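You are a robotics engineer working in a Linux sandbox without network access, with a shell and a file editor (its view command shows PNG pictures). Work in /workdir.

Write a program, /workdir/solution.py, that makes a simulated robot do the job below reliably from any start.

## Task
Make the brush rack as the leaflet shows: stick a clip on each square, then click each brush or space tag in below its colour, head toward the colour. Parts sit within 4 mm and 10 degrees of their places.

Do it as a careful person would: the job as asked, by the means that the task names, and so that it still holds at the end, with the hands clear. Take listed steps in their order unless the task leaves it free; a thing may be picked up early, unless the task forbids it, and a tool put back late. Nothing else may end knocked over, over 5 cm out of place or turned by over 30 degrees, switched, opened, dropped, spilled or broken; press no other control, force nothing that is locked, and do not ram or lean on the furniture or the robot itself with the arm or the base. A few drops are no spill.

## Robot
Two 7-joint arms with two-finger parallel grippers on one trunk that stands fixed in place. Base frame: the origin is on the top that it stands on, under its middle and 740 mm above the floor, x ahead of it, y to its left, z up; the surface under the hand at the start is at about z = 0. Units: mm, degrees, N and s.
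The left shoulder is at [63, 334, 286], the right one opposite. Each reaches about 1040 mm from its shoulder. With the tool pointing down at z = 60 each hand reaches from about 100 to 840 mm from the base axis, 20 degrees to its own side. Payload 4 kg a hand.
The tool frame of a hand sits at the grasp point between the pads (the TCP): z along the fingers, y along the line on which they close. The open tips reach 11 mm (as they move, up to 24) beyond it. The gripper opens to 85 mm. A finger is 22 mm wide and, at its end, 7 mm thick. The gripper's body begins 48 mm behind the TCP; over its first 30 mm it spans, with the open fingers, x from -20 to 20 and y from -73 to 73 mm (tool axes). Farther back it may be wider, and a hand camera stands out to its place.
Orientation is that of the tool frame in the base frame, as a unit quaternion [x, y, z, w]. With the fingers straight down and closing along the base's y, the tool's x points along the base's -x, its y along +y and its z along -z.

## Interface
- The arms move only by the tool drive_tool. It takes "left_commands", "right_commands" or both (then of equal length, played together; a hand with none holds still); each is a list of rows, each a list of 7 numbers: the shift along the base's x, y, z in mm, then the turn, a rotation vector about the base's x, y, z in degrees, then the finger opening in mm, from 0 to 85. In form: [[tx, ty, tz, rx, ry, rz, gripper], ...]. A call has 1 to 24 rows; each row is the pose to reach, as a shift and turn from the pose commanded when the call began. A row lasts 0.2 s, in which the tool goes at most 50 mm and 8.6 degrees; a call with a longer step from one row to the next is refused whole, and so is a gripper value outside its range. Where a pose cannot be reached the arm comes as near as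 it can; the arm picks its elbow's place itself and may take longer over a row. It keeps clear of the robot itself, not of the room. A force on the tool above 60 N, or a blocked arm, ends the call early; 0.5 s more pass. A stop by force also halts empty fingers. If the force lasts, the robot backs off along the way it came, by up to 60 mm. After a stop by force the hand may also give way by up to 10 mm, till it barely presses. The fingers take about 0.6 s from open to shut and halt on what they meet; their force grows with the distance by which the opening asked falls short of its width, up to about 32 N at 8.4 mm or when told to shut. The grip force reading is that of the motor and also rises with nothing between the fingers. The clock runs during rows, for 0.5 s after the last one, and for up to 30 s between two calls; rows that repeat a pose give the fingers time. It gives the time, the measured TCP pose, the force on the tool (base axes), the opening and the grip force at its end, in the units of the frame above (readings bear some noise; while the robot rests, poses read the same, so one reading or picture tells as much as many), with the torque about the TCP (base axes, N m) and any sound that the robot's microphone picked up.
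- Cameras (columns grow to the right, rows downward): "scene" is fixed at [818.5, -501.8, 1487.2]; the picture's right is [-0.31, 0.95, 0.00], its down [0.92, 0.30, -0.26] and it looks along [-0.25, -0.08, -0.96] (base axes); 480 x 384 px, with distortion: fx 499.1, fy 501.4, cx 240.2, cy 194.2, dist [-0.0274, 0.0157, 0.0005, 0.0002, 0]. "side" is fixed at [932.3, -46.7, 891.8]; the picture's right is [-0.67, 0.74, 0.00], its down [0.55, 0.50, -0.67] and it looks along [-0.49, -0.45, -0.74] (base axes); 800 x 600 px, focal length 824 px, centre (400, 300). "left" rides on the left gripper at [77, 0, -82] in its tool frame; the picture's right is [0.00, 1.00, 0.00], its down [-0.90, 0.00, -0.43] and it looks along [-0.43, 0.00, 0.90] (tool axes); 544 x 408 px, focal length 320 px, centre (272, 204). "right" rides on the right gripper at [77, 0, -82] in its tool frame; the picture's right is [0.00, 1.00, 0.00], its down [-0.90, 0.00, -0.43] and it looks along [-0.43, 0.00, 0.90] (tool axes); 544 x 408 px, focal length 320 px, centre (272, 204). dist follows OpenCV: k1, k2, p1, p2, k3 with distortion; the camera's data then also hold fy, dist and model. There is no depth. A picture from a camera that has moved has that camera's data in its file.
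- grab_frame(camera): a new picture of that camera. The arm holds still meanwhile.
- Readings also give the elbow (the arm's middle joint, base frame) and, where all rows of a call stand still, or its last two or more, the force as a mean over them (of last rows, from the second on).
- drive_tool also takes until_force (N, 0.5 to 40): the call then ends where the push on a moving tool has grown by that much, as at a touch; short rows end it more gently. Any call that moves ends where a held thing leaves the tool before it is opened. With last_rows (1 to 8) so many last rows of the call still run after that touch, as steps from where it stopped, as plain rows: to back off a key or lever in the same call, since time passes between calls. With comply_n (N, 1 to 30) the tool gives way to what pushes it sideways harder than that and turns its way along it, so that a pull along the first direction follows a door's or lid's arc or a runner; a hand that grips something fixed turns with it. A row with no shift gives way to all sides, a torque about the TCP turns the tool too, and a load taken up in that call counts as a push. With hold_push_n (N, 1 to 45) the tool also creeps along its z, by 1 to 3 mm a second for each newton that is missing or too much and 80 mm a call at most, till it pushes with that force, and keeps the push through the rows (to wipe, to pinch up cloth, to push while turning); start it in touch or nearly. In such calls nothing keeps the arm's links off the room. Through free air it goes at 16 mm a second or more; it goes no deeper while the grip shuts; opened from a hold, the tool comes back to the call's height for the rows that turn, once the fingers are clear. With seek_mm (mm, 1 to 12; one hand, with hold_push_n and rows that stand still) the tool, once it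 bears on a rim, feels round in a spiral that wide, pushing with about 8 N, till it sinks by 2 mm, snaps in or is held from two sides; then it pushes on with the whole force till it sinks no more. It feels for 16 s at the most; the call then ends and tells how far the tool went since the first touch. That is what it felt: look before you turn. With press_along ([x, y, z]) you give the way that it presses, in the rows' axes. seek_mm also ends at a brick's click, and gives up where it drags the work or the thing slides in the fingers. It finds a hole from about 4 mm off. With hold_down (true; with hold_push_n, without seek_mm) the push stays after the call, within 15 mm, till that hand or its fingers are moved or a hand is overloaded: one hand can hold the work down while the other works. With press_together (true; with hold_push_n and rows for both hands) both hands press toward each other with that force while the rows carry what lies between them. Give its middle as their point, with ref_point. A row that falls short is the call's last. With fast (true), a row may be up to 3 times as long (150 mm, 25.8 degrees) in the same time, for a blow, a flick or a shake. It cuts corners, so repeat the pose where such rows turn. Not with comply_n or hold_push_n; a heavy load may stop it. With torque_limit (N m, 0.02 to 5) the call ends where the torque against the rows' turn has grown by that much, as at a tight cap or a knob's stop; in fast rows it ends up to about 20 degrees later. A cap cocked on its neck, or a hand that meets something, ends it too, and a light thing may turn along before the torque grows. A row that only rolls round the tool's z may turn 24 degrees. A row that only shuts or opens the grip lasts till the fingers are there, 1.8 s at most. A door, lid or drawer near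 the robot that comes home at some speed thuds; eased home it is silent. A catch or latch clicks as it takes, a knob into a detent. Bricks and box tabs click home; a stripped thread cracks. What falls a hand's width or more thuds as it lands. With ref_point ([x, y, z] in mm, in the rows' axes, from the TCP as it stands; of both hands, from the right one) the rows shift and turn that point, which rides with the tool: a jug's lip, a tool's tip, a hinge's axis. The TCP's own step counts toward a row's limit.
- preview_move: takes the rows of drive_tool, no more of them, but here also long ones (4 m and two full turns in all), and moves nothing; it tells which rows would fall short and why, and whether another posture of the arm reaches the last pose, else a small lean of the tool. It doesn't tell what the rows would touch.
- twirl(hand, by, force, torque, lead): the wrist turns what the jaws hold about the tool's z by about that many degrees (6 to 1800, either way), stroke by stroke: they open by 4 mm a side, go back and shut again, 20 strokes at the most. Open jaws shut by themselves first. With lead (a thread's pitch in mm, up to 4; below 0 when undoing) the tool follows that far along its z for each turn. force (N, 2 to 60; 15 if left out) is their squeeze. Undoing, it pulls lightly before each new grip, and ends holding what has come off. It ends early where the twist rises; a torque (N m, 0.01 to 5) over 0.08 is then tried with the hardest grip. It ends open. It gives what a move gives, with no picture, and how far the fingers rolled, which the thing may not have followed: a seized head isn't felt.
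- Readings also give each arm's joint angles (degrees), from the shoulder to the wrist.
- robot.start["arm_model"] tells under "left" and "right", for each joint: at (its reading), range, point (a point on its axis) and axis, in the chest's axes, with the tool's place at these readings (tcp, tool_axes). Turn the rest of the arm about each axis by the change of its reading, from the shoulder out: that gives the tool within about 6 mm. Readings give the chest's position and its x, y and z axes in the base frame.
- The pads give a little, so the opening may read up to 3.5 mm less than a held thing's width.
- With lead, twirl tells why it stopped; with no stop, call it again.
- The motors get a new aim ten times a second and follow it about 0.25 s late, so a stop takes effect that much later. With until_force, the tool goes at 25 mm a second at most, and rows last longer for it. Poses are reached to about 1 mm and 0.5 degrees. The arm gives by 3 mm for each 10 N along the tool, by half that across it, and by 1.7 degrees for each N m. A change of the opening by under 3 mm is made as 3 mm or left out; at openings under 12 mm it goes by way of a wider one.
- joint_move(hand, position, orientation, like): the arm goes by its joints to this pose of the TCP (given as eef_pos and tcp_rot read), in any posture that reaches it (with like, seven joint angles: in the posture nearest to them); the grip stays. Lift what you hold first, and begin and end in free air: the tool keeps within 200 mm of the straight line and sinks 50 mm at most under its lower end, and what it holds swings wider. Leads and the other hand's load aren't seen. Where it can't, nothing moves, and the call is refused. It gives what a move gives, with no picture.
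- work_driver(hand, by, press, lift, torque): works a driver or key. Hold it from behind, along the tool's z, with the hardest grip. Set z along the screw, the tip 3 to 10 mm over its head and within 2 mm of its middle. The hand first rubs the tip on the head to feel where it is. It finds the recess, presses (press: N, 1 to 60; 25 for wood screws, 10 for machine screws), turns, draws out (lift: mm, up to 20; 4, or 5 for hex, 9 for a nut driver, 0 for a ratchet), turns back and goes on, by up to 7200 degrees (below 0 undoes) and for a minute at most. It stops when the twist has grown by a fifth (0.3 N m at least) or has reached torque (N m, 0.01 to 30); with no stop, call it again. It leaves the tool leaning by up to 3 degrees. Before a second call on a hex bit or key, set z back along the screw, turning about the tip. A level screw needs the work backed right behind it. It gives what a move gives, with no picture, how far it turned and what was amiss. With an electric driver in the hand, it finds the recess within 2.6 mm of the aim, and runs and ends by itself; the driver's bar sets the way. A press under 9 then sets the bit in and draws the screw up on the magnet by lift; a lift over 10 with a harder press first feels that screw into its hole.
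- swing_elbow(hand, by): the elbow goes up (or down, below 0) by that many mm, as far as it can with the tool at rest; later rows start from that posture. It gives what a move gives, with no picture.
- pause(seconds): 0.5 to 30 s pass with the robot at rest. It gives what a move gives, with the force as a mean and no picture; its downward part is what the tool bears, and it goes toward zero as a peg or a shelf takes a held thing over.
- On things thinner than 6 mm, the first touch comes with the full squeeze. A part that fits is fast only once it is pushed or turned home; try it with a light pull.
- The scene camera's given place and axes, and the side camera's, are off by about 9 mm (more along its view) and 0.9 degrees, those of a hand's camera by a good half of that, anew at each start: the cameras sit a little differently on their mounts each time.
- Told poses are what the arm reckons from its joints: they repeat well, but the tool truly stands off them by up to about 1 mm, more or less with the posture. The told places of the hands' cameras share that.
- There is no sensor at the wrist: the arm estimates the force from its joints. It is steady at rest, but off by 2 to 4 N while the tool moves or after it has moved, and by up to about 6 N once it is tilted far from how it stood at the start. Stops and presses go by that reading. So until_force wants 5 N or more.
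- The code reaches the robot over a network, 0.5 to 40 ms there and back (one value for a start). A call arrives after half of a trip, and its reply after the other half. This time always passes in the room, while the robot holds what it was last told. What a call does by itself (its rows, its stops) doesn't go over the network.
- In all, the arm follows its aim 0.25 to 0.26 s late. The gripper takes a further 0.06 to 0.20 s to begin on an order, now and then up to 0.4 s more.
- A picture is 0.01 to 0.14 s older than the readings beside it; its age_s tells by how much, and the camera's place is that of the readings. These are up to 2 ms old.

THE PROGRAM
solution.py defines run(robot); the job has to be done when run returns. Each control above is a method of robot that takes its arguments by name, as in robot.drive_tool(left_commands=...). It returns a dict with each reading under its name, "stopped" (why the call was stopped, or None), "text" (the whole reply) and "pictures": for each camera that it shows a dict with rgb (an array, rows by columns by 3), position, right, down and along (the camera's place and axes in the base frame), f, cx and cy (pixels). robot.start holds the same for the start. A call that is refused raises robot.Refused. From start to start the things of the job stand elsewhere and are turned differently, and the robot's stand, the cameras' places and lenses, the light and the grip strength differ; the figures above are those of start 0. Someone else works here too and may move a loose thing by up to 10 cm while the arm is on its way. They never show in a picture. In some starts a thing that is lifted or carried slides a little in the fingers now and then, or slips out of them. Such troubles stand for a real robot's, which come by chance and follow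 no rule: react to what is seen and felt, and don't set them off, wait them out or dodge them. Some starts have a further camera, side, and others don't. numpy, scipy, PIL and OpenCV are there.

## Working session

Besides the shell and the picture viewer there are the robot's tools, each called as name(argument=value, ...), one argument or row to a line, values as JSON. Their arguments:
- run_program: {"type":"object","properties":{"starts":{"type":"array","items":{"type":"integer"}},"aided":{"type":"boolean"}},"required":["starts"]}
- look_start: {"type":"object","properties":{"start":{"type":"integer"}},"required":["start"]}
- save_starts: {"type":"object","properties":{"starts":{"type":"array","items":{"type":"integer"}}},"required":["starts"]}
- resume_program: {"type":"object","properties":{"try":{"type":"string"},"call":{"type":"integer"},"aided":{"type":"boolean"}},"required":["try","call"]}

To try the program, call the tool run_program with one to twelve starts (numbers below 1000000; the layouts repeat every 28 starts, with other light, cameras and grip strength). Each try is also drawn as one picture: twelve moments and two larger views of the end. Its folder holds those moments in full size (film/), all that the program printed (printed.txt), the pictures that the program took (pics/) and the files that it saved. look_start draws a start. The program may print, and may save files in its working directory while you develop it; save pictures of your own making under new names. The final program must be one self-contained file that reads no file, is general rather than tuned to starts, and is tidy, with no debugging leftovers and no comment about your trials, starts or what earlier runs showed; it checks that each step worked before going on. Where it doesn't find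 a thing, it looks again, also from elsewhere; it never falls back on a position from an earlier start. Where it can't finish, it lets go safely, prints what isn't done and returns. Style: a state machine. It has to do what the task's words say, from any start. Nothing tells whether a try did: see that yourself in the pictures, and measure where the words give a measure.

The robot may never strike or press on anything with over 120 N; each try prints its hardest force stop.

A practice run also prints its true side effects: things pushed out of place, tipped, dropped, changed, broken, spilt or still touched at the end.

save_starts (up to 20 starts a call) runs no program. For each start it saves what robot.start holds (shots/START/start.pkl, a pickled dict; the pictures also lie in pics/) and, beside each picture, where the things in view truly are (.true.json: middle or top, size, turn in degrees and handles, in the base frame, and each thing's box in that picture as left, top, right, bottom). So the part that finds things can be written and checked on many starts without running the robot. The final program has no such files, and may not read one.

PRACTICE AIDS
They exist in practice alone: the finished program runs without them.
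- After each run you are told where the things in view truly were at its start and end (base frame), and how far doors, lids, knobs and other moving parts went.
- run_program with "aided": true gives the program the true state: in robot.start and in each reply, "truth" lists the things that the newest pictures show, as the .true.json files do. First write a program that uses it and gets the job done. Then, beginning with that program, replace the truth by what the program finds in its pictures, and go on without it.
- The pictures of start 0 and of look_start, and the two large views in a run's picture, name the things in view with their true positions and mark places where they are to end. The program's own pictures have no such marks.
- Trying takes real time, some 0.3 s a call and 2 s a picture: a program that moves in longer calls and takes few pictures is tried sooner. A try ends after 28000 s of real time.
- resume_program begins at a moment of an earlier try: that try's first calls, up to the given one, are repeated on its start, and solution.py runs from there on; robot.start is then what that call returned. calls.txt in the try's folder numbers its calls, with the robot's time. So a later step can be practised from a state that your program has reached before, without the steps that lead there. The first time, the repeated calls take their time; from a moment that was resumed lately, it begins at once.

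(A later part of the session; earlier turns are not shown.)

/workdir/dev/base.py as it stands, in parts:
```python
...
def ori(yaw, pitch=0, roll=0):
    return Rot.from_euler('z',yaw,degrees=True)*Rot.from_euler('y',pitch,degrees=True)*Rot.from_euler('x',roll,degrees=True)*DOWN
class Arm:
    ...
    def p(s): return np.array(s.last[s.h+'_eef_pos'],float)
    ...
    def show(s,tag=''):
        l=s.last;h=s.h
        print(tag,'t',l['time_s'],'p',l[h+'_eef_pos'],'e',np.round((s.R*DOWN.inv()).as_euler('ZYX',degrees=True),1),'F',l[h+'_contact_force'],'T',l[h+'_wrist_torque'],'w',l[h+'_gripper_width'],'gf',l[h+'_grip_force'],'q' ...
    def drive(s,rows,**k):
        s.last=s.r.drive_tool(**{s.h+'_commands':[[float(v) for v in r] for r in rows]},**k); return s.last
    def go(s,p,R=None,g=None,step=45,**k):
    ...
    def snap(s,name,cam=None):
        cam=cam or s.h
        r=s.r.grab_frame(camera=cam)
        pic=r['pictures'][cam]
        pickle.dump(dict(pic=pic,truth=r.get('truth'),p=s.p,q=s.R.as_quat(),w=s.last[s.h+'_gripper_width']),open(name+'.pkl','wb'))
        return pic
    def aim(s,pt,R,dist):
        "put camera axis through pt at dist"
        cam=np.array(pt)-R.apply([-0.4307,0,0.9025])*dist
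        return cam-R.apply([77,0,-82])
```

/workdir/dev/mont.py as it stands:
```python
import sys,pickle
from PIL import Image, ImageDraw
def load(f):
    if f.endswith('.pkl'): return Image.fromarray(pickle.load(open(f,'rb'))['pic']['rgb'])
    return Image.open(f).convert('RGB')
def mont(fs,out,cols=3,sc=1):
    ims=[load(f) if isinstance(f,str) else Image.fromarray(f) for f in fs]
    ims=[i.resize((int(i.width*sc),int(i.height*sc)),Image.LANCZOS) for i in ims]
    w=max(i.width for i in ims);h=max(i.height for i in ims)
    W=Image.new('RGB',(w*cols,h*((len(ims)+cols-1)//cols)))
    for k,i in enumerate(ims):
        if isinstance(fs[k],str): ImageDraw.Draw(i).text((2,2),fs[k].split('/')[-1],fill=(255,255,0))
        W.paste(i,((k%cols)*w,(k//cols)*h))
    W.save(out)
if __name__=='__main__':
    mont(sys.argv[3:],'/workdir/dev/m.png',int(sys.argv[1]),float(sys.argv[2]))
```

View /workdir/dev/m1.png

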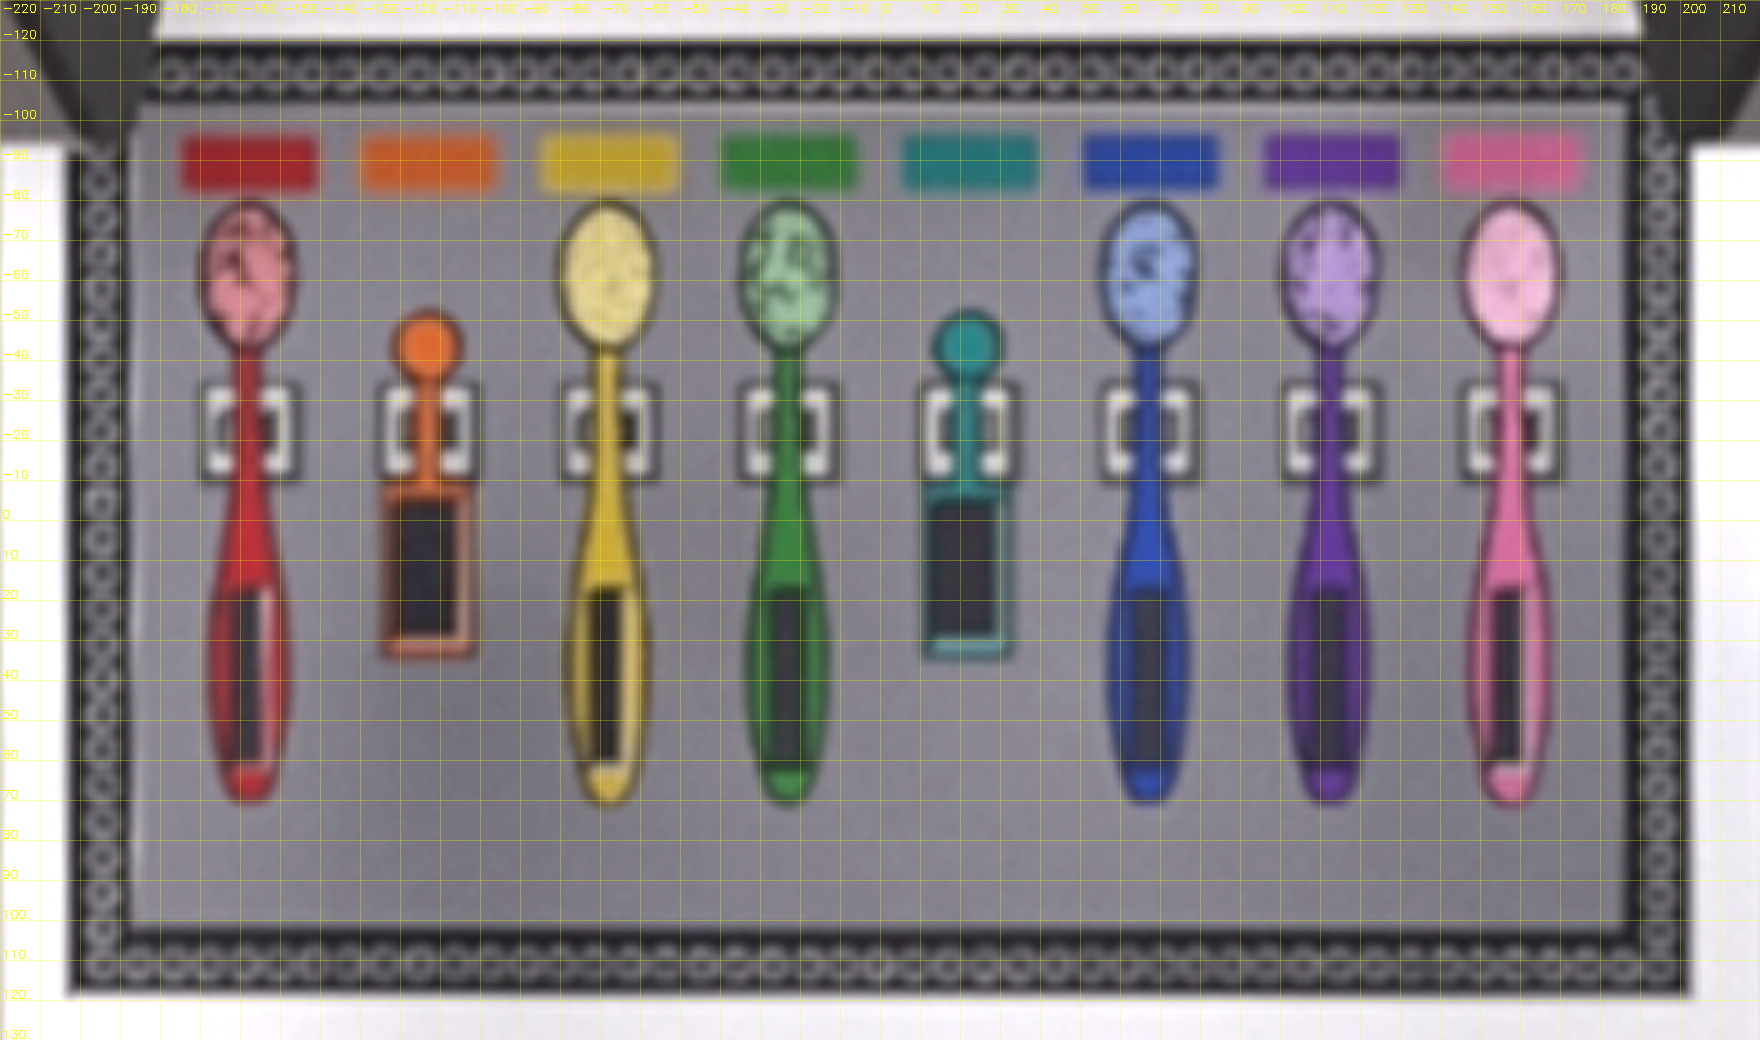

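View /workdir/dev/m.png

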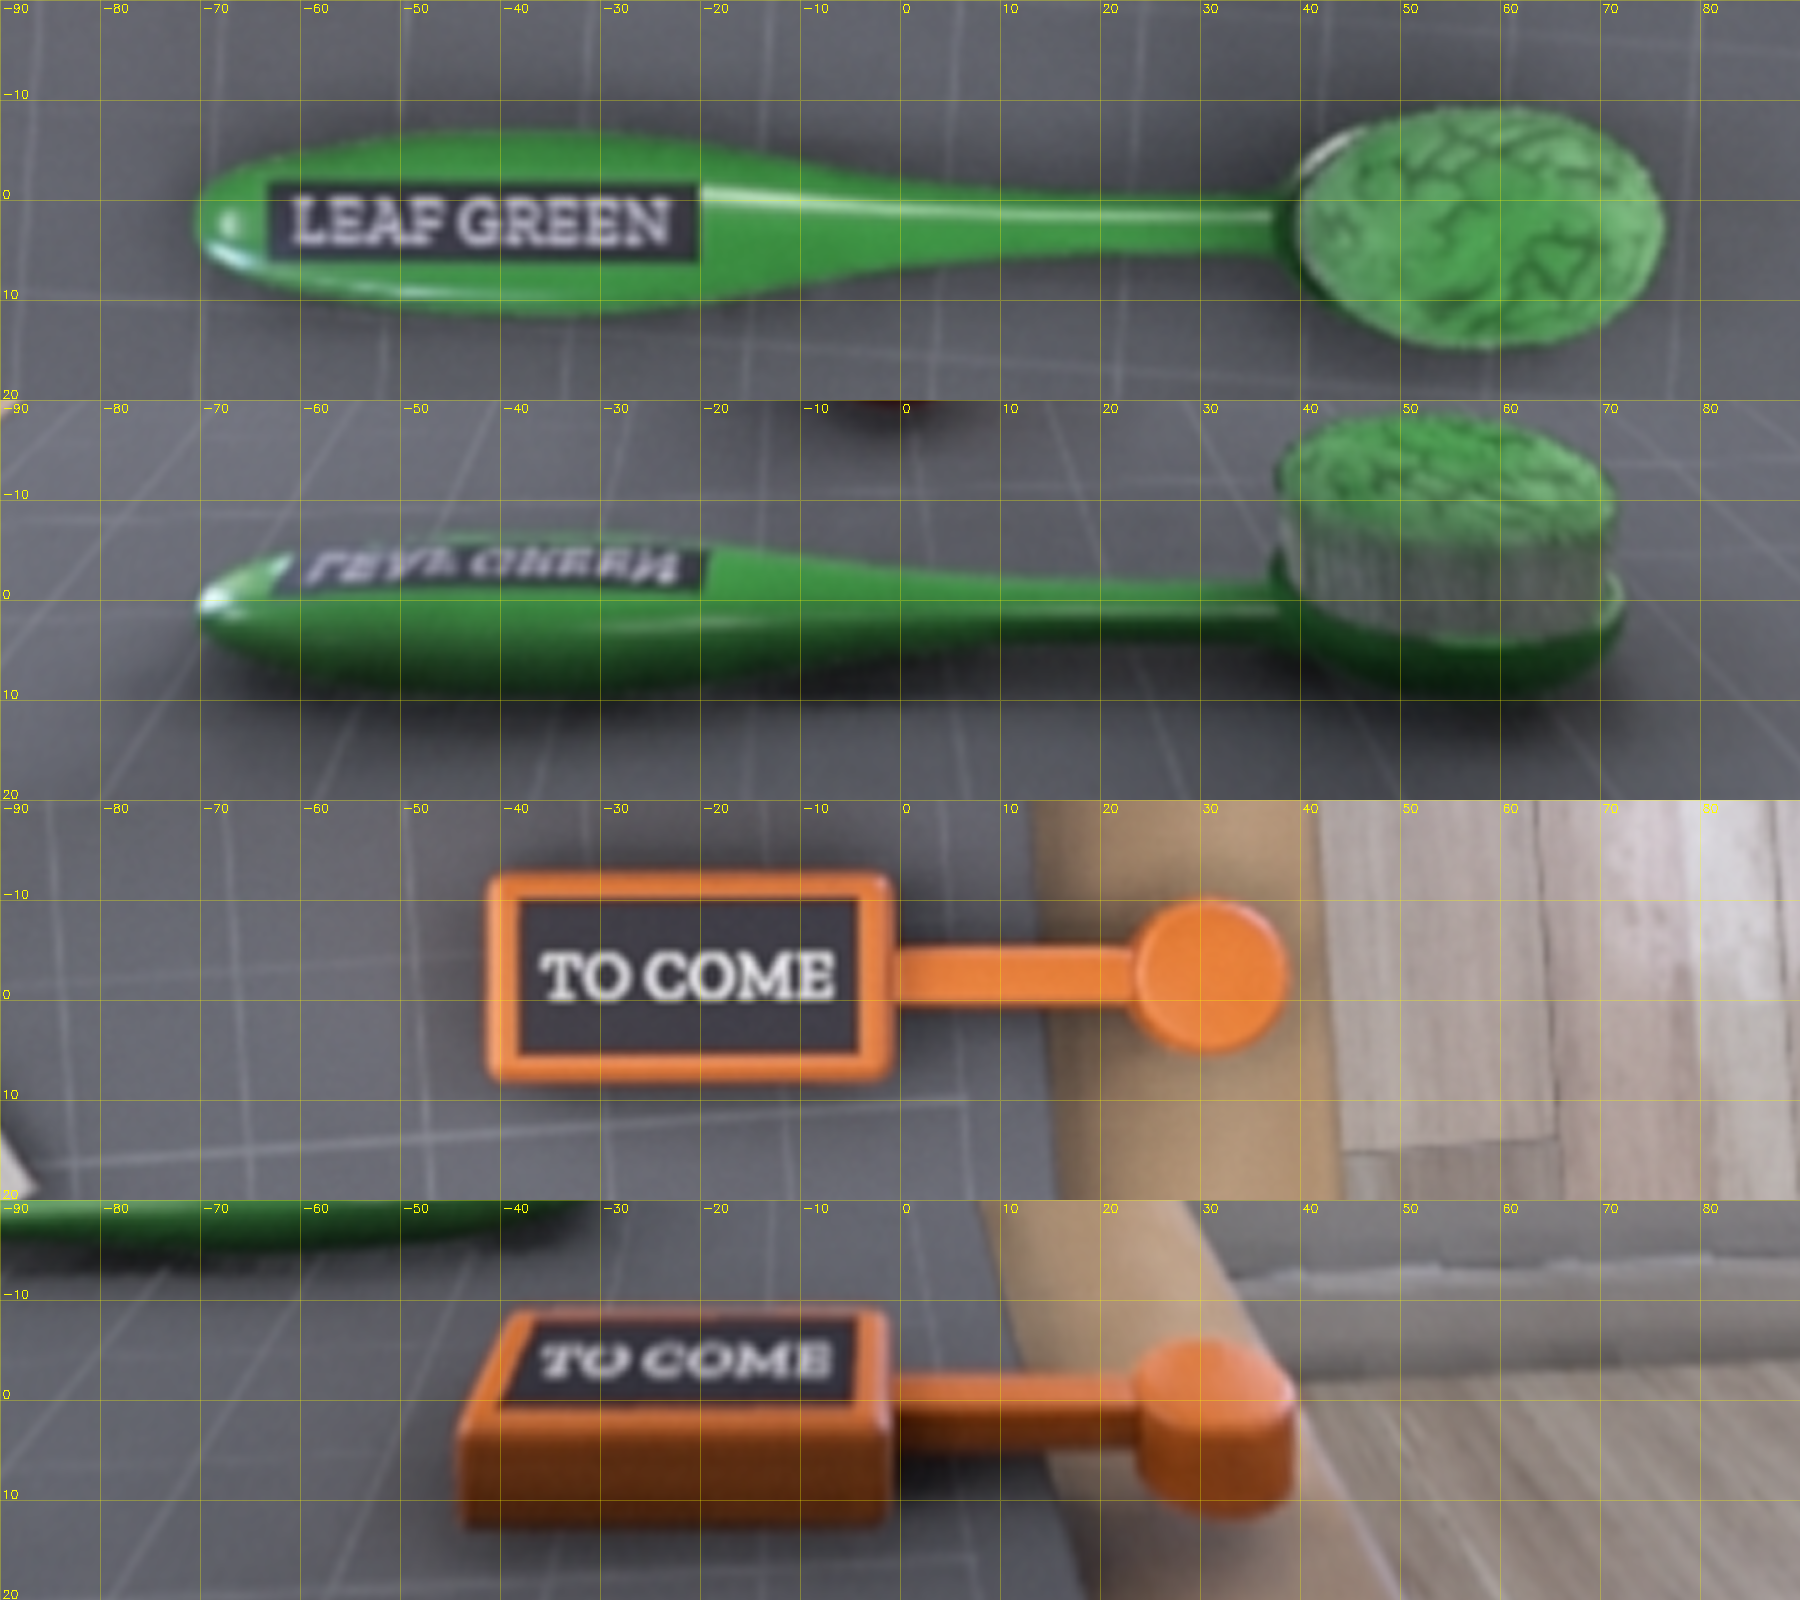

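```bash
cd /workdir; cat >> dev/base.py <<'E'
    def fine(s,p,R=None,g=None,n=2):
        s.go(p,R,g)
        for i in range(n):
            if np.linalg.norm(s.p-p)<0.3: break
            s.go(p,R)
    def grip(s,g,n=2):
        s.g=g; return s.drive([[0,0,0,0,0,0,g]]*n)
    def rel(s,d,n=1,**k):
        return s.drive([[*(np.array(d,float)*i/n),0,0,0,s.g] for i in range(1,n+1)],**k)
    def extra(s):
        print('   >>',[x for x in s.last['text'].split('\n') if not x.startswith(('left_','right_','chest','time','right joints','left joints'))])
    def near(s,p,name=''):
        T=[t for t in s.last['truth'] if name in t['name']]
        t=min(T,key=lambda t:np.linalg.norm(np.array(t['centre'][:2])-p[:2])); print('   truth',t['name'],t['centre'],t['yaw'],t['tilt'],t['foot_top_z']); return t
E
cat dev/base.py > solution.py; cat >> solution.py <<'E'
def run(robot):
    a=Arm(robot)
    a.go([400,-650,300],ori(90)); a.show()
    for g in [10,22,40]:
        a.fine([370,-650,50],ori(90),g); a.show('g%d'%g)
        a.rel([0,0,-25],20,until_force=6); a.show('board'); a.extra()
        a.rel([0,0,0],3); a.show('still')
        a.rel([0,0,1],1); a.show('up1')
        a.rel([0,0,1],1); a.show('up1')
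        a.rel([0,0,1],1); a.show('up1')
    a.go([370,-650,100])
    R=ori(122)
    a.fine([417,-409,80],R,30); a.show()
    a.fine([417,-409,37],R,30); a.show(); a.snap('pre')
    a.grip(0); a.show('grip'); a.extra(); a.snap('grip'); a.near(a.p)
    a.rel([0,0,60],6); a.show('lift'); a.extra(); a.snap('lift'); a.near(a.p)
    b=Arm(robot,'left'); b.last=a.last
    R=ori(-90+360,-60)
    b.go([500,0,250],ori(90)); b.go([450,0,250],ori(180)); b.go([450,0,250],ori(270)); b.show()
    b.go(b.aim([450,-250,180],R,150),R); b.show()
    a.last=b.last
    a.go([450,-400,204],ori(90));a.go([450,-250,204],ori(90)); a.show(); b.last=a.last; b.snap('held0')
    a.go([450,-250,204],ori(135)); b.last=a.last; b.snap('held1')
    a.go([450,-250,204],ori(180)); b.last=a.last; b.snap('held2')
    a.go([450,-400,204],ori(90))
    a.fine([310,-492.5,60],ori(90)); a.show(); a.snap('above'); a.near(a.p)
    a.rel([0,0,-25],20,until_force=6); a.show('touch'); a.extra()
    for i in range(8):
        a.rel([0,0,-1],1); a.show('press'); a.extra()
    a.snap('pressed'); a.near(a.p)
    for i in range(7):
        a.rel([0,0,2],1); a.show('pull'); a.extra()
    a.rel([0,0,-3],1)
    a.grip(30); a.extra(); a.rel([0,0,40],4); a.show(); a.snap('placed'); a.near(a.p)
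E
```

```text
(no output)
```

run_program(
  starts=[0],
  aided=true,
)

```text
start 0: the program ran to its end; ended at 78 s after 71 calls; force stops 0; side effects: none; picture: runs/006_start0/film.png
truly, at the start (base frame, mm): beaded brush frame middle [332.0, -650.0, 15.0], turned 90.0 degrees; adhesive brush clip middle [491.0, -943.0, 15.0], turned 127.0 degrees; adhesive brush clip middle [413.0, -893.0, 15.0], turned -115.0 degrees; adhesive brush clip middle [527.0, -585.0, 15.0], turned 73.0 degrees; adhesive brush clip middle [540.0, -808.0, 15.0], turned 171.0 degrees; adhesive brush clip middle [544.0, -870.0, 15.0], turned 155.0 degrees; adhesive brush clip middle [498.0, -875.0, 15.0], turned -105.0 degrees; adhesive brush clip middle [500.0, -530.0, 15.0], turned 90.0 degrees; adhesive brush clip middle [417.0, -409.0, 15.0], turned -58.0 degrees; ink brush middle [434.0, -226.0, 18.0], turned 164.0 degrees; space tag middle [528.0, -396.0, 14.0], turned -94.0 degrees; ink brush middle [248.0, -1049.0, 20.0], turned 69.0 degrees; ink brush middle [419.0, -345.0, 20.0], turned 94.0 degrees; space tag middle [447.0, -973.0, 14.0], turned 176.0 degrees; ink brush middle [410.0, -1084.0, 17.0], turned 104.0 degrees; ink brush middle [242.0, -230.0, 19.0], turned 96.0 degrees
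truly, at the end (base frame, mm): beaded brush frame middle [332.0, -650.0, 15.0], turned 90.0 degrees; adhesive brush clip middle [491.0, -943.0, 15.0], turned 127.0 degrees; adhesive brush clip middle [413.0, -893.0, 15.0], turned -115.0 degrees; adhesive brush clip middle [527.0, -585.0, 15.0], turned 73.0 degrees; adhesive brush clip middle [540.0, -808.0, 15.0], turned 171.0 degrees; adhesive brush clip middle [544.0, -870.0, 15.0], turned 155.0 degrees; adhesive brush clip middle [498.0, -875.0, 15.0], turned -105.0 degrees; adhesive brush clip middle [500.0, -530.0, 15.0], turned 90.0 degrees; adhesive brush clip middle [309.0, -493.0, 24.0], turned -90.0 degrees; ink brush middle [434.0, -226.0, 18.0], turned 164.0 degrees; space tag middle [528.0, -396.0, 14.0], turned -94.0 degrees; ink brush middle [247.0, -1050.0, 19.0], turned 69.0 degrees; ink brush middle [419.0, -345.0, 20.0], turned 94.0 degrees; space tag middle [447.0, -973.0, 14.0], turned 176.0 degrees; ink brush middle [410.0, -1084.0, 17.0], turned 104.0 degrees; ink brush middle [242.0, -230.0, 19.0], turned 96.0 degrees
 []
   >> []
press t 67.3 p [310.3, -492.5, 45.7] e [89.7  0.3 -0. ] F [-3.2, -0.3, 11.5] T [0.33, -0.3, 0.16] w 9.9 gf 32.5 q [-31.7, 28.7, 1.8, 133.7, -2.2, 17.5, -55.0] stop None []
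   >> []
press t 68.0 p [310.3, -492.5, 45.7] e [89.7  0.3 -0. ] F [-3.6, 0.2, 14.0] T [0.31, -0.29, 0.17] w 9.9 gf 32.1 q [-31.6, 28.7, 1.8, 133.7, -2.2, 17.5, -55.0] stop None []
   >> []
press t 68.7 p [310.3, -492.5, 45.7] e [89.7  0.3 -0. ] F [-3.9, 0.3, 16.6] T [0.32, -0.25, 0.16] w 9.9 gf 32.0 q [-31.6, 28.7, 1.8, 133.7, -2.2, 17.5, -55.0] stop None []
   >> []
press t 69.4 p [310.4, -492.5, 45.7] e [89.7  0.3 -0. ] F [-4.1, 0.6, 19.2] T [0.32, -0.22, 0.16] w 9.9 gf 32.1 q [-31.6, 28.7, 1.9, 133.7, -2.2, 17.4, -55.0] stop None []
   >> []
press t 70.1 p [310.4, -492.5, 45.7] e [89.7  0.3 -0. ] F [-4.5, 0.8, 21.8] T [0.33, -0.2, 0.16] w 9.9 gf 32.0 q [-31.5, 28.7, 1.9, 133.7, -2.2, 17.4, -55.0] stop None []
   >> []
   truth adhesive brush clip [310.0, -493.0, 24.0] -90.0 0 [17.0, 30.0]
pull t 70.8 p [310.4, -492.5, 45.7] e [89.7  0.3 -0. ] F [-4.0, 0.2, 16.4] T [0.32, -0.25, 0.16] w 9.9 gf 31.7 q [-31.5, 28.7, 1.9, 133.7, -2.2, 17.5, -55.0] stop None []
   >> []
pull t 71.5 p [310.4, -492.5, 45.7] e [89.7  0.3 -0. ] F [-3.1, 0.0, 11.5] T [0.26, -0.26, 0.16] w 9.9 gf 32.0 q [-31.5, 28.7, 1.9, 133.7, -2.2, 17.5, -55.0] stop None []
   >> []
pull t 72.2 p [310.4, -492.5, 45.7] e [89.7  0.3 -0. ] F [-2.6, -0.3, 6.0] T [0.23, -0.32, 0.17] w 9.9 gf 31.9 q [-31.5, 28.7, 1.9, 133.7, -2.2, 17.5, -55.0] stop None []
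   >> []
pull t 72.9 p [310.4, -492.5, 45.7] e [89.7  0.3 -0. ] F [-1.7, -1.1, 0.4] T [0.3, -0.33, 0.16] w 9.9 gf 32.0 q [-31.5, 28.7, 2.0, 133.6, -2.2, 17.6, -55.0] stop None []
   >> []
pull t 73.6 p [310.3, -492.4, 46.5] e [89.7  0.2  0.1] F [-1.3, -1.1, -2.8] T [0.21, -0.28, 0.15] w 9.9 gf 31.7 q [-31.5, 28.5, 2.0, 133.6, -2.2, 17.8, -54.9] stop None []
   >> []
pull t 74.3 p [310.4, -492.6, 49.9] e [89.7  0.3 -0. ] F [-1.4, -1.0, -0.3] T [0.14, -0.29, 0.08] w 9.9 gf 31.6 q [-31.4, 27.9, 2.0, 133.5, -2.2, 18.5, -54.9] stop None []
   >> []
pull t 75.0 p [310.4, -492.7, 51.8] e [89.7  0.3 -0. ] F [-1.8, -0.7, -0.5] T [0.15, -0.31, 0.13] w 9.9 gf 31.8 q [-31.4, 27.6, 2.1, 133.3, -2.2, 18.9, -55.0] stop None []
   >> []
   >> []
 t 78.2 p [310.4, -491.9, 89.3] e [89.7  0.3 -0. ] F [-1.9, 0.6, -0.6] T [-0.05, -0.32, 0.03] w 30.4 gf 0.0 q [-30.5, 21.2, 3.1, 131.4, -1.9, 27.3, -55.3] stop None []
   truth adhesive brush clip [309.0, -493.0, 24.0] -90.0 0 [17.0, 31.0]
```

```bash
cd /workdir/runs/006_start0; grep -v '>> \[\]' printed.txt | sed 's/ q \[[^]]*\]//' | head -45; python3 ../../dev/mont.py 3 1.2 pre.pkl grip.pkl lift.pkl held*.pkl above.pkl pressed.pkl placed.pkl
```

```text
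 t 3.0 p [399.9, -649.9, 300.5] e [89.8  0.   0.2] F [-1.1, -0.5, -0.6] T [0.05, -0.17, -0.02] w 85.3 gf 0.1 stop None []
g10 t 6.1 p [369.3, -649.0, 48.8] e [90.2  0.2  0.2] F [-1.9, -0.7, 0.1] T [0.08, -0.34, 0.06] w 9.9 gf 0.1 stop None []
board t 8.5 p [369.5, -649.2, 41.4] e [90.2  0.1  0.2] F [-1.6, -0.2, 1.5] T [0.17, -0.27, 0.13] w 9.9 gf 0.1 stop stopped in row 9 (right hand): the force on the tool changed by as much as was asked; the commanded pose now lies on the row's line, as far along as the tool got []
   >> ["stopped in row 9 (right hand): the force on the tool changed by as much as was asked; the commanded pose now lies on the row's line, as far along as the tool got"]
still t 9.6 p [369.5, -649.3, 41.4] e [90.2  0.2  0.2] F [-1.4, -0.3, 0.9] T [0.12, -0.24, 0.12] w 9.9 gf 0.1 stop None []
up1 t 10.3 p [369.5, -649.4, 42.5] e [90.2  0.2  0.2] F [-1.7, -0.8, 0.4] T [0.07, -0.24, -0.03] w 9.9 gf 0.0 stop None []
up1 t 11.0 p [369.6, -649.6, 43.6] e [90.2  0.2  0.2] F [-1.7, -1.0, 0.4] T [-0.03, -0.16, -0.03] w 9.9 gf 0.1 stop None []
up1 t 11.7 p [369.3, -649.6, 44.6] e [90.2  0.2  0.2] F [-1.5, -1.0, 0.2] T [0.11, -0.2, -0.1] w 9.9 gf 0.1 stop None []
g22 t 14.3 p [370.4, -650.0, 49.9] e [90.1  0.  -0.3] F [-1.1, -0.7, -0.2] T [0.14, -0.21, 0.04] w 22.1 gf 0.1 stop None []
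board t 16.9 p [370.5, -650.2, 41.2] e [90.1  0.  -0.2] F [-1.7, 0.2, 1.2] T [0.1, -0.17, 0.07] w 22.1 gf 0.4 stop stopped in row 11 (right hand): the force on the tool changed by as much as was asked; the commanded pose now lies on the row's line, as far along as the tool got []
   >> ["stopped in row 11 (right hand): the force on the tool changed by as much as was asked; the commanded pose now lies on the row's line, as far along as the tool got"]
still t 18.0 p [370.7, -650.3, 41.2] e [90.1  0.  -0.3] F [-1.2, -0.1, 0.0] T [0.07, -0.18, 0.08] w 22.1 gf 0.2 stop None []
up1 t 18.7 p [370.9, -650.5, 42.3] e [90.1  0.  -0.3] F [-1.3, -0.2, -0.3] T [0.02, -0.13, 0.08] w 22.1 gf 0.1 stop None []
up1 t 19.4 p [370.8, -650.6, 43.6] e [90.1  0.  -0.3] F [-1.2, 0.0, -0.6] T [0.04, -0.11, -0.01] w 22.1 gf 0.0 stop None []
up1 t 20.1 p [370.8, -650.5, 44.4] e [90.1  0.  -0.3] F [-1.2, 0.2, -0.6] T [-0.14, -0.2, 0.03] w 22.1 gf 0.0 stop None []
g40 t 21.4 p [370.1, -650.0, 50.1] e [90.1  0.2  0.2] F [-1.4, -0.9, -0.1] T [0.06, -0.23, 0.03] w 40.0 gf 0.1 stop None []
board t 24.3 p [369.8, -649.9, 39.6] e [90.1  0.1  0.2] F [-1.7, -1.3, 1.2] T [0.2, -0.17, 0.0] w 40.0 gf 0.1 stop stopped in row 12 (right hand): the force on the tool changed by as much as was asked; the commanded pose now lies on the row's line, as far along as the tool got []
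   >> ["stopped in row 12 (right hand): the force on the tool changed by as much as was asked; the commanded pose now lies on the row's line, as far along as the tool got"]
still t 25.4 p [369.8, -649.9, 39.6] e [90.1  0.1  0.2] F [-1.3, -1.2, 0.5] T [0.19, -0.13, 0.0] w 40.0 gf 0.0 stop None []
up1 t 26.1 p [369.6, -649.6, 40.4] e [90.1  0.1  0.2] F [-1.0, -1.2, -0.3] T [0.26, -0.21, 0.01] w 40.0 gf 0.0 stop None []
up1 t 26.8 p [369.6, -649.7, 41.9] e [90.1  0.2  0.2] F [-1.0, -0.6, -0.2] T [0.11, -0.22, -0.02] w 40.0 gf 0.1 stop None []
up1 t 27.5 p [369.8, -649.8, 42.7] e [90.1  0.1  0.2] F [-1.0, -0.7, -0.2] T [0.16, -0.19, -0.02] w 40.0 gf 0.1 stop None []
 t 31.1 p [417.0, -408.8, 79.8] e [1.222e+02 2.000e-01 1.000e-01] F [-1.2, 0.2, 1.0] T [0.03, -0.24, 0.12] w 29.9 gf 0.0 stop None []
 t 33.2 p [416.9, -408.7, 37.1] e [121.8   0.2  -0.3] F [-1.7, -0.3, -0.3] T [0.04, -0.25, 0.07] w 29.9 gf 0.0 stop None []
grip t 34.5 p [416.7, -408.8, 37.0] e [ 1.218e+02  1.000e-01 -2.000e-01] F [-2.7, -1.0, -0.1] T [0.08, -0.25, 0.06] w 9.9 gf 31.5 stop None []
   truth adhesive brush clip [417.0, -409.0, 15.0] -58.0 0 [8.0, 22.0]
lift t 36.2 p [416.3, -408.8, 97.7] e [121.8   0.2  -0.3] F [-1.0, 0.8, 0.3] T [-0.1, -0.21, -0.07] w 9.9 gf 31.9 stop None []
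   truth adhesive brush clip [417.0, -409.0, 76.0] -58.0 0 [69.0, 82.0]
 t 45.0 p [451.1, -0.1, 250.0] e [-90.2  -0.2  -0.1] F [0.6, -0.6, -0.7] T [0.04, 0.09, -0.11] w 85.3 gf 0.2 stop None []
 t 47.2 p [450.1, -210.2, 217.3] e [-90.4 -59.6   0.3] F [-1.1, -1.6, -2.3] T [-0.34, -0.18, 0.07] w 85.3 gf 0.0 stop None []
 t 50.1 p [450.0, -249.2, 203.1] e [90.2 -0.1  0.4] F [-1.8, 0.7, 0.9] T [-0.1, -0.33, 0.05] w 9.9 gf 31.8 stop None []
 t 61.0 p [310.8, -492.3, 60.1] e [89.7  0.2  0.1] F [-1.5, -0.9, 0.9] T [0.12, -0.34, 0.06] w 9.9 gf 31.8 stop None []
   truth adhesive brush clip [311.0, -492.0, 38.0] -90.0 0 [31.0, 45.0]
touch t 64.5 p [310.3, -492.5, 45.7] e [89.7  0.2  0.1] F [-1.6, -1.1, 1.0] T [0.3, -0.3, 0.17] w 9.9 gf 31.8 stop stopped in row 15 (right hand): the force on the tool changed by as much as was asked; the commanded pose now lies on the row's line, as far along as the tool got []
   >> ["stopped in row 15 (right hand): the force on the tool changed by as much as was asked; the commanded pose now lies on the row's line, as far along as the tool got"]
press t 65.2 p [310.3, -492.5, 45.7] e [89.7  0.3 -0. ] F [-2.1, -0.8, 3.1] T [0.29, -0.32, 0.16] w 9.9 gf 31.6 stop None []
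press t 65.9 p [310.3, -492.5, 45.7] e [89.7  0.3 -0. ] F [-2.3, -0.6, 5.8] T [0.3, -0.31, 0.17] w 9.9 gf 32.0 stop None []
press t 66.6 p [310.3, -492.5, 45.7] e [89.7  0.3 -0. ] F [-3.0, -0.3, 8.6] T [0.31, -0.33, 0.16] w 9.9 gf 31.6 stop None []
press t 67.3 p [310.3, -492.5, 45.7] e [89.7  0.3 -0. ] F [-3.2, -0.3, 11.5] T [0.33, -0.3, 0.16] w 9.9 gf 32.5 stop None []
press t 68.0 p [310.3, -492.5, 45.7] e [89.7  0.3 -0. ] F [-3.6, 0.2, 14.0] T [0.31, -0.29, 0.17] w 9.9 gf 32.1 stop None []
press t 68.7 p [310.3, -492.5, 45.7] e [89.7  0.3 -0. ] F [-3.9, 0.3, 16.6] T [0.32, -0.25, 0.16] w 9.9 gf 32.0 stop None []
press t 69.4 p [310.4, -492.5, 45.7] e [89.7  0.3 -0. ] F [-4.1, 0.6, 19.2] T [0.32, -0.22, 0.16] w 9.9 gf 32.1 stop None []
press t 70.1 p [310.4, -492.5, 45.7] e [89.7  0.3 -0. ] F [-4.5, 0.8, 21.8] T [0.33, -0.2, 0.16] w 9.9 gf 32.0 stop None []
   truth adhesive brush clip [310.0, -493.0, 24.0] -90.0 0 [17.0, 30.0]
pull t 70.8 p [310.4, -492.5, 45.7] e [89.7  0.3 -0. ] F [-4.0, 0.2, 16.4] T [0.32, -0.25, 0.16] w 9.9 gf 31.7 stop None []
```

View /workdir/dev/m.png

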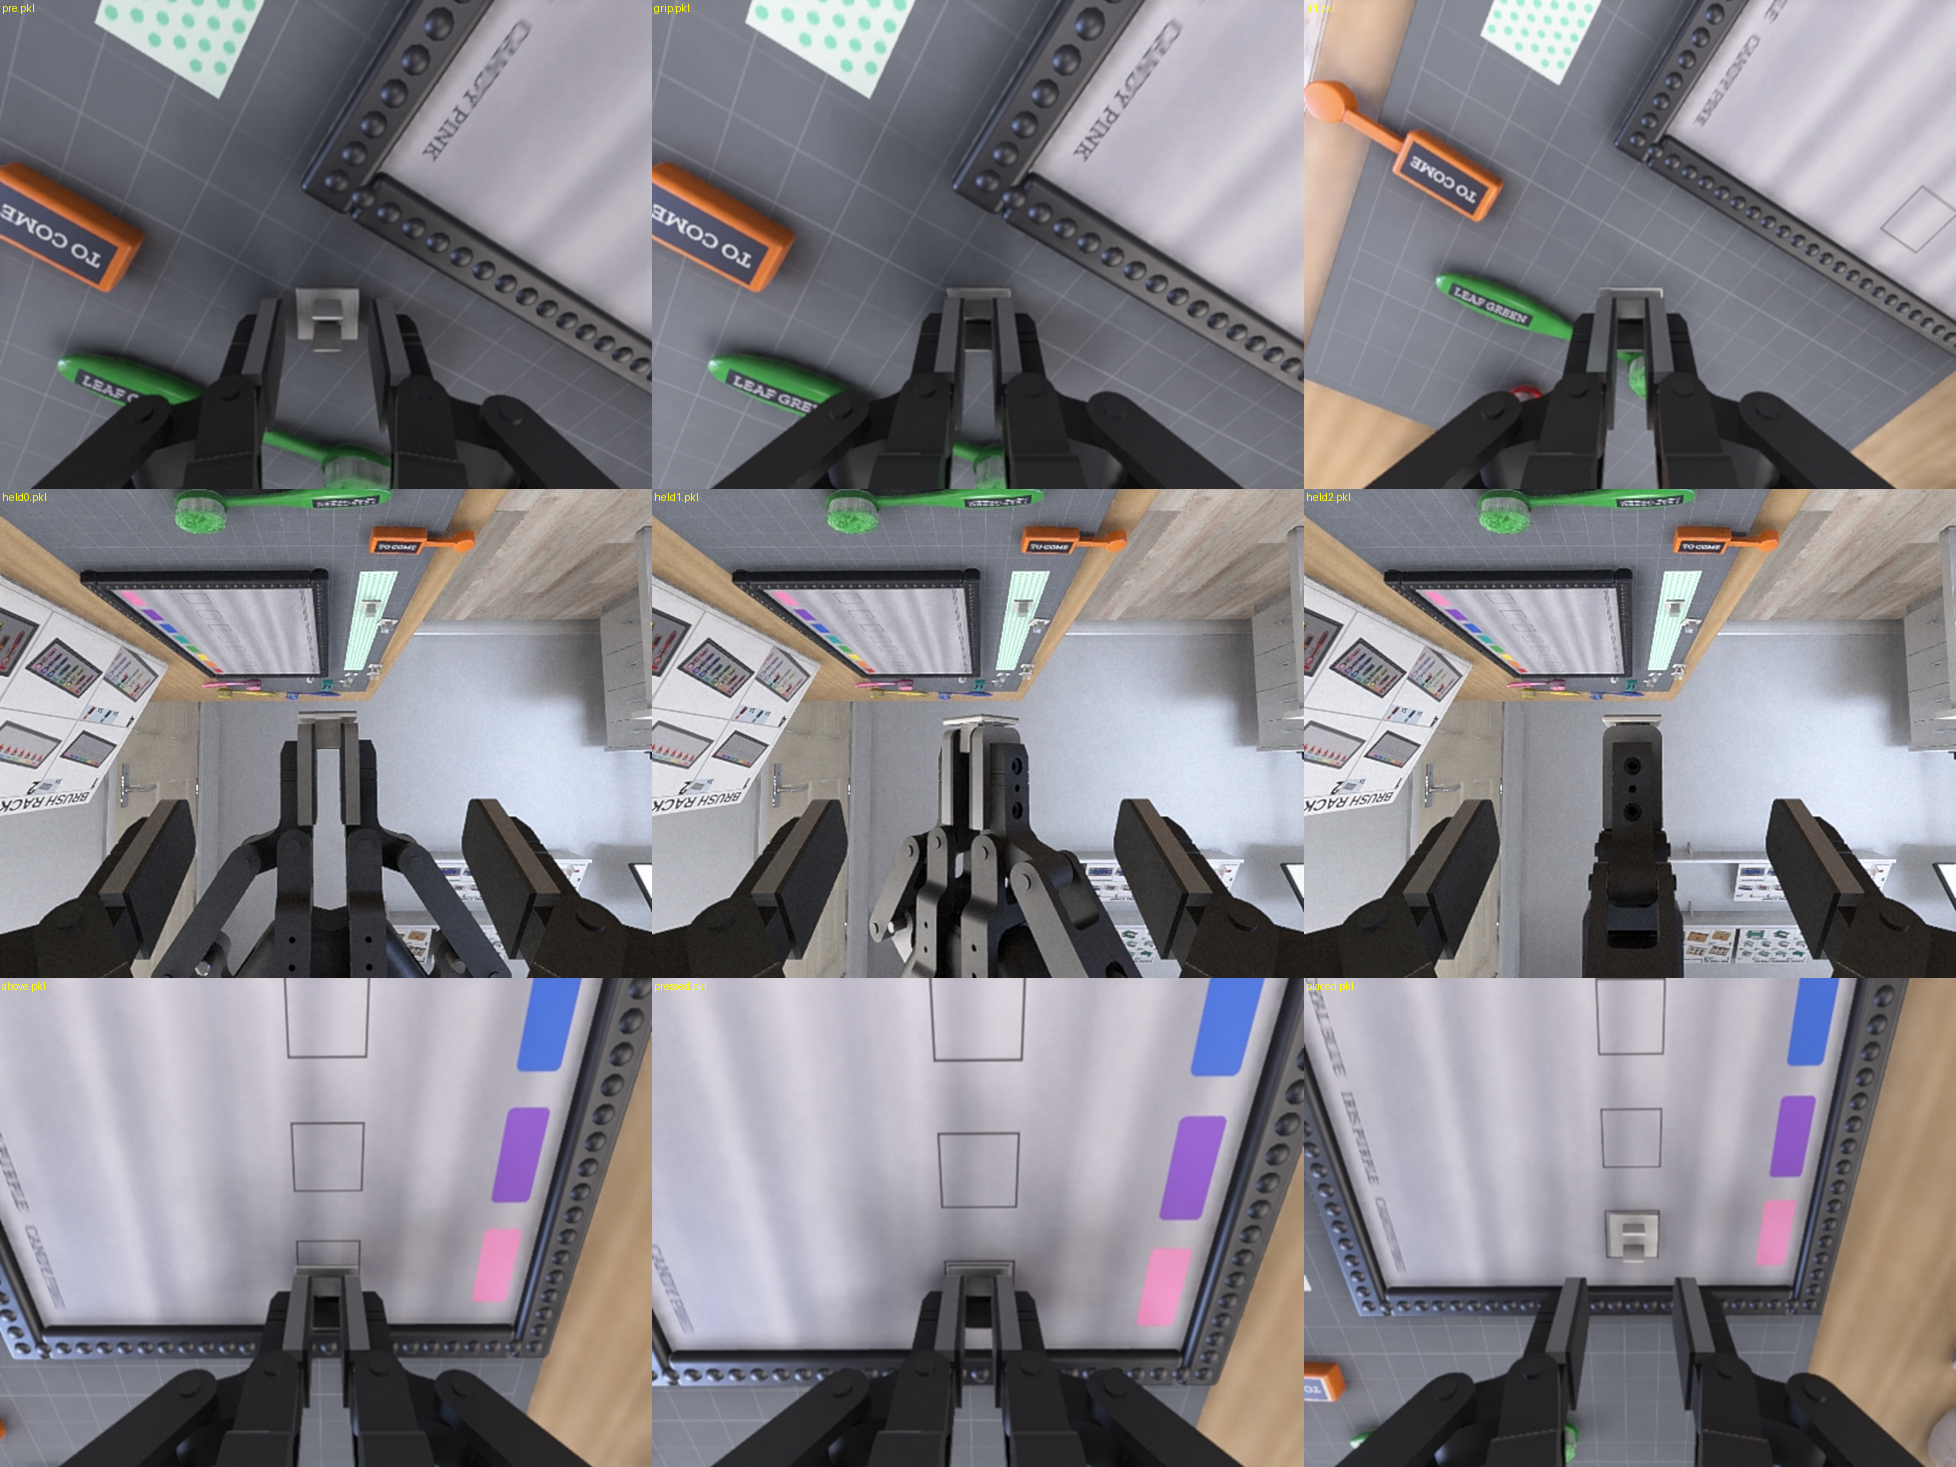

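```bash
cd /workdir; sed -n 44,56p runs/006_start0/calls.txt; cat dev/base.py > solution.py; cat >> solution.py <<'E'
def run(robot):
    a=Arm(robot); a.g=0
    for d in [4,8,12,17]:
        print('=== depth',d)
        a.rel([0,0,-25],20,until_force=6); a.show('touch'); a.extra()
        a.rel([0,0,-d],d); a.show('press'); a.extra()
        a.rel([0,0,0],10); a.show('hold'); a.extra(); a.near(a.p)
        a.rel([0,0,d],4); a.show('relax'); a.extra()
        for i in range(7):
            a.drive([[0,0,1,0,0,0,0]]*3); a.show('pull'); a.extra(); a.near(a.p); a.near(a.p,'frame')
        a.snap('pull%d'%d)
    a.rel([0,0,-25],20,until_force=6)
    a.grip(30); a.extra(); a.rel([0,0,40],4); a.show(); a.snap('placed'); a.near(a.p)
E
```

```text
44 53.7 s drive_tool
45 53.7 s grab_frame
46 56.6 s drive_tool
47 58.8 s drive_tool
48 60.3 s drive_tool
49 61.0 s drive_tool
50 61.0 s grab_frame
51 64.5 s drive_tool
52 65.2 s drive_tool
53 65.9 s drive_tool
54 66.6 s drive_tool
55 67.3 s drive_tool
56 68.0 s drive_tool
```

resume_program(
  try="006_start0",
  call=50,
  aided=true,
)

```text
start 0: the program ran to its end; ended at 132 s after 52 calls; force stops 0; side effects: none; picture: runs/007_start0/film.png
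truly, at the start (base frame, mm): beaded brush frame middle [332.0, -650.0, 15.0], turned 90.0 degrees; adhesive brush clip middle [491.0, -943.0, 15.0], turned 127.0 degrees; adhesive brush clip middle [413.0, -893.0, 15.0], turned -115.0 degrees; adhesive brush clip middle [527.0, -585.0, 15.0], turned 73.0 degrees; adhesive brush clip middle [540.0, -808.0, 15.0], turned 171.0 degrees; adhesive brush clip middle [544.0, -870.0, 15.0], turned 155.0 degrees; adhesive brush clip middle [498.0, -875.0, 15.0], turned -105.0 degrees; adhesive brush clip middle [500.0, -530.0, 15.0], turned 90.0 degrees; adhesive brush clip middle [417.0, -409.0, 15.0], turned -58.0 degrees; ink brush middle [434.0, -226.0, 18.0], turned 164.0 degrees; space tag middle [528.0, -396.0, 14.0], turned -94.0 degrees; ink brush middle [248.0, -1049.0, 20.0], turned 69.0 degrees; ink brush middle [419.0, -345.0, 20.0], turned 94.0 degrees; space tag middle [447.0, -973.0, 14.0], turned 176.0 degrees; ink brush middle [410.0, -1084.0, 17.0], turned 104.0 degrees; ink brush middle [242.0, -230.0, 19.0], turned 96.0 degrees
truly, at the end (base frame, mm): beaded brush frame middle [332.0, -650.0, 15.0], turned 90.0 degrees; adhesive brush clip middle [491.0, -943.0, 15.0], turned 127.0 degrees; adhesive brush clip middle [413.0, -893.0, 15.0], turned -115.0 degrees; adhesive brush clip middle [527.0, -585.0, 15.0], turned 73.0 degrees; adhesive brush clip middle [540.0, -808.0, 15.0], turned 171.0 degrees; adhesive brush clip middle [544.0, -870.0, 15.0], turned 155.0 degrees; adhesive brush clip middle [498.0, -875.0, 15.0], turned -105.0 degrees; adhesive brush clip middle [500.0, -530.0, 15.0], turned 90.0 degrees; adhesive brush clip middle [311.0, -492.0, 24.0], turned -90.0 degrees; ink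 brush middle [434.0, -226.0, 18.0], turned 164.0 degrees; space tag middle [528.0, -396.0, 14.0], turned -94.0 degrees; ink brush middle [247.0, -1050.0, 19.0], turned 69.0 degrees; ink brush middle [419.0, -345.0, 20.0], turned 94.0 degrees; space tag middle [447.0, -973.0, 14.0], turned 176.0 degrees; ink brush middle [410.0, -1084.0, 17.0], turned 104.0 degrees; ink brush middle [242.0, -230.0, 19.0], turned 96.0 degrees
1.0 p [310.7, -492.4, 46.1] e [89.7  0.3 -0. ] F [-1.9, -0.5, 0.1] T [0.11, -0.24, 0.0] w 9.9 gf 31.7 q [-31.0, 28.6, 2.5, 133.6, -3.2, 17.7, -54.0] stop None []
   >> []
   truth adhesive brush clip [311.0, -493.0, 26.0] -90.0 0 [20.0, 33.0]
   truth beaded brush frame [332.0, -650.0, 15.0] 90.0 0 [8.0, 22.0]
pull t 122.1 p [310.6, -492.5, 47.3] e [89.7  0.3 -0. ] F [-1.5, -0.1, 0.2] T [-0.04, -0.19, 0.0] w 9.9 gf 31.4 q [-31.0, 28.5, 2.6, 133.6, -3.1, 17.9, -54.0] stop None []
   >> []
   truth adhesive brush clip [311.0, -493.0, 27.0] -90.0 0 [20.0, 34.0]
   truth beaded brush frame [332.0, -650.0, 15.0] 90.0 0 [8.0, 22.0]
pull t 123.2 p [310.7, -492.6, 48.0] e [89.7  0.3 -0. ] F [-1.1, -0.1, 0.4] T [0.08, -0.2, -0.06] w 9.9 gf 31.5 q [-31.0, 28.3, 2.6, 133.5, -3.1, 18.1, -54.0] stop None []
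   >> []
   truth adhesive brush clip [311.0, -493.0, 28.0] -90.0 0 [21.0, 35.0]
   truth beaded brush frame [332.0, -650.0, 15.0] 90.0 0 [8.0, 22.0]
pull t 124.3 p [310.6, -492.5, 48.9] e [89.7  0.3 -0. ] F [-1.2, -0.6, -0.1] T [0.15, -0.21, -0.06] w 9.9 gf 31.6 q [-30.9, 28.1, 2.6, 133.5, -3.1, 18.3, -54.1] stop None []
   >> []
   truth adhesive brush clip [311.0, -493.0, 29.0] -90.0 0 [22.0, 36.0]
   truth beaded brush frame [332.0, -650.0, 15.0] 90.0 0 [8.0, 22.0]
pull t 125.4 p [310.6, -492.4, 49.9] e [89.7  0.3 -0. ] F [-1.1, 0.0, -0.1] T [0.02, -0.17, 0.0] w 9.9 gf 31.3 q [-30.9, 28.0, 2.6, 133.4, -3.1, 18.5, -54.1] stop None []
   >> []
   truth adhesive brush clip [311.0, -493.0, 30.0] -90.0 0 [23.0, 37.0]
   truth beaded brush frame [332.0, -650.0, 15.0] 90.0 0 [8.0, 22.0]
pull t 126.5 p [310.7, -492.6, 50.7] e [89.7  0.3 -0. ] F [-1.5, -0.3, -0.4] T [0.05, -0.17, -0.09] w 9.9 gf 32.1 q [-30.9, 27.8, 2.7, 133.4, -3.1, 18.8, -54.1] stop None []
   >> []
   truth adhesive brush clip [311.0, -493.0, 31.0] -90.0 0 [24.0, 38.0]
   truth beaded brush frame [332.0, -650.0, 15.0] 90.0 0 [8.0, 22.0]
pull t 127.6 p [310.6, -492.5, 51.8] e [89.7  0.3 -0. ] F [-1.5, 0.1, -0.4] T [-0.02, -0.25, -0.07] w 9.9 gf 31.8 q [-30.9, 27.6, 2.7, 133.3, -3.1, 19.0, -54.1] stop None []
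   >> []
   truth adhesive brush clip [311.0, -493.0, 32.0] -90.0 0 [25.0, 39.0]
   truth beaded brush frame [332.0, -650.0, 15.0] 90.0 0 [8.0, 22.0]
   >> []
 t 132.5 p [310.2, -491.9, 84.3] e [89.7  0.3 -0. ] F [-0.2, -1.2, -0.2] T [0.17, -0.08, -0.15] w 30.4 gf 0.0 q [-29.9, 22.0, 3.8, 131.8, -2.7, 26.0, -54.4] stop None []
   truth adhesive brush clip [311.0, -492.0, 24.0] -90.0 0 [17.0, 31.0]
```

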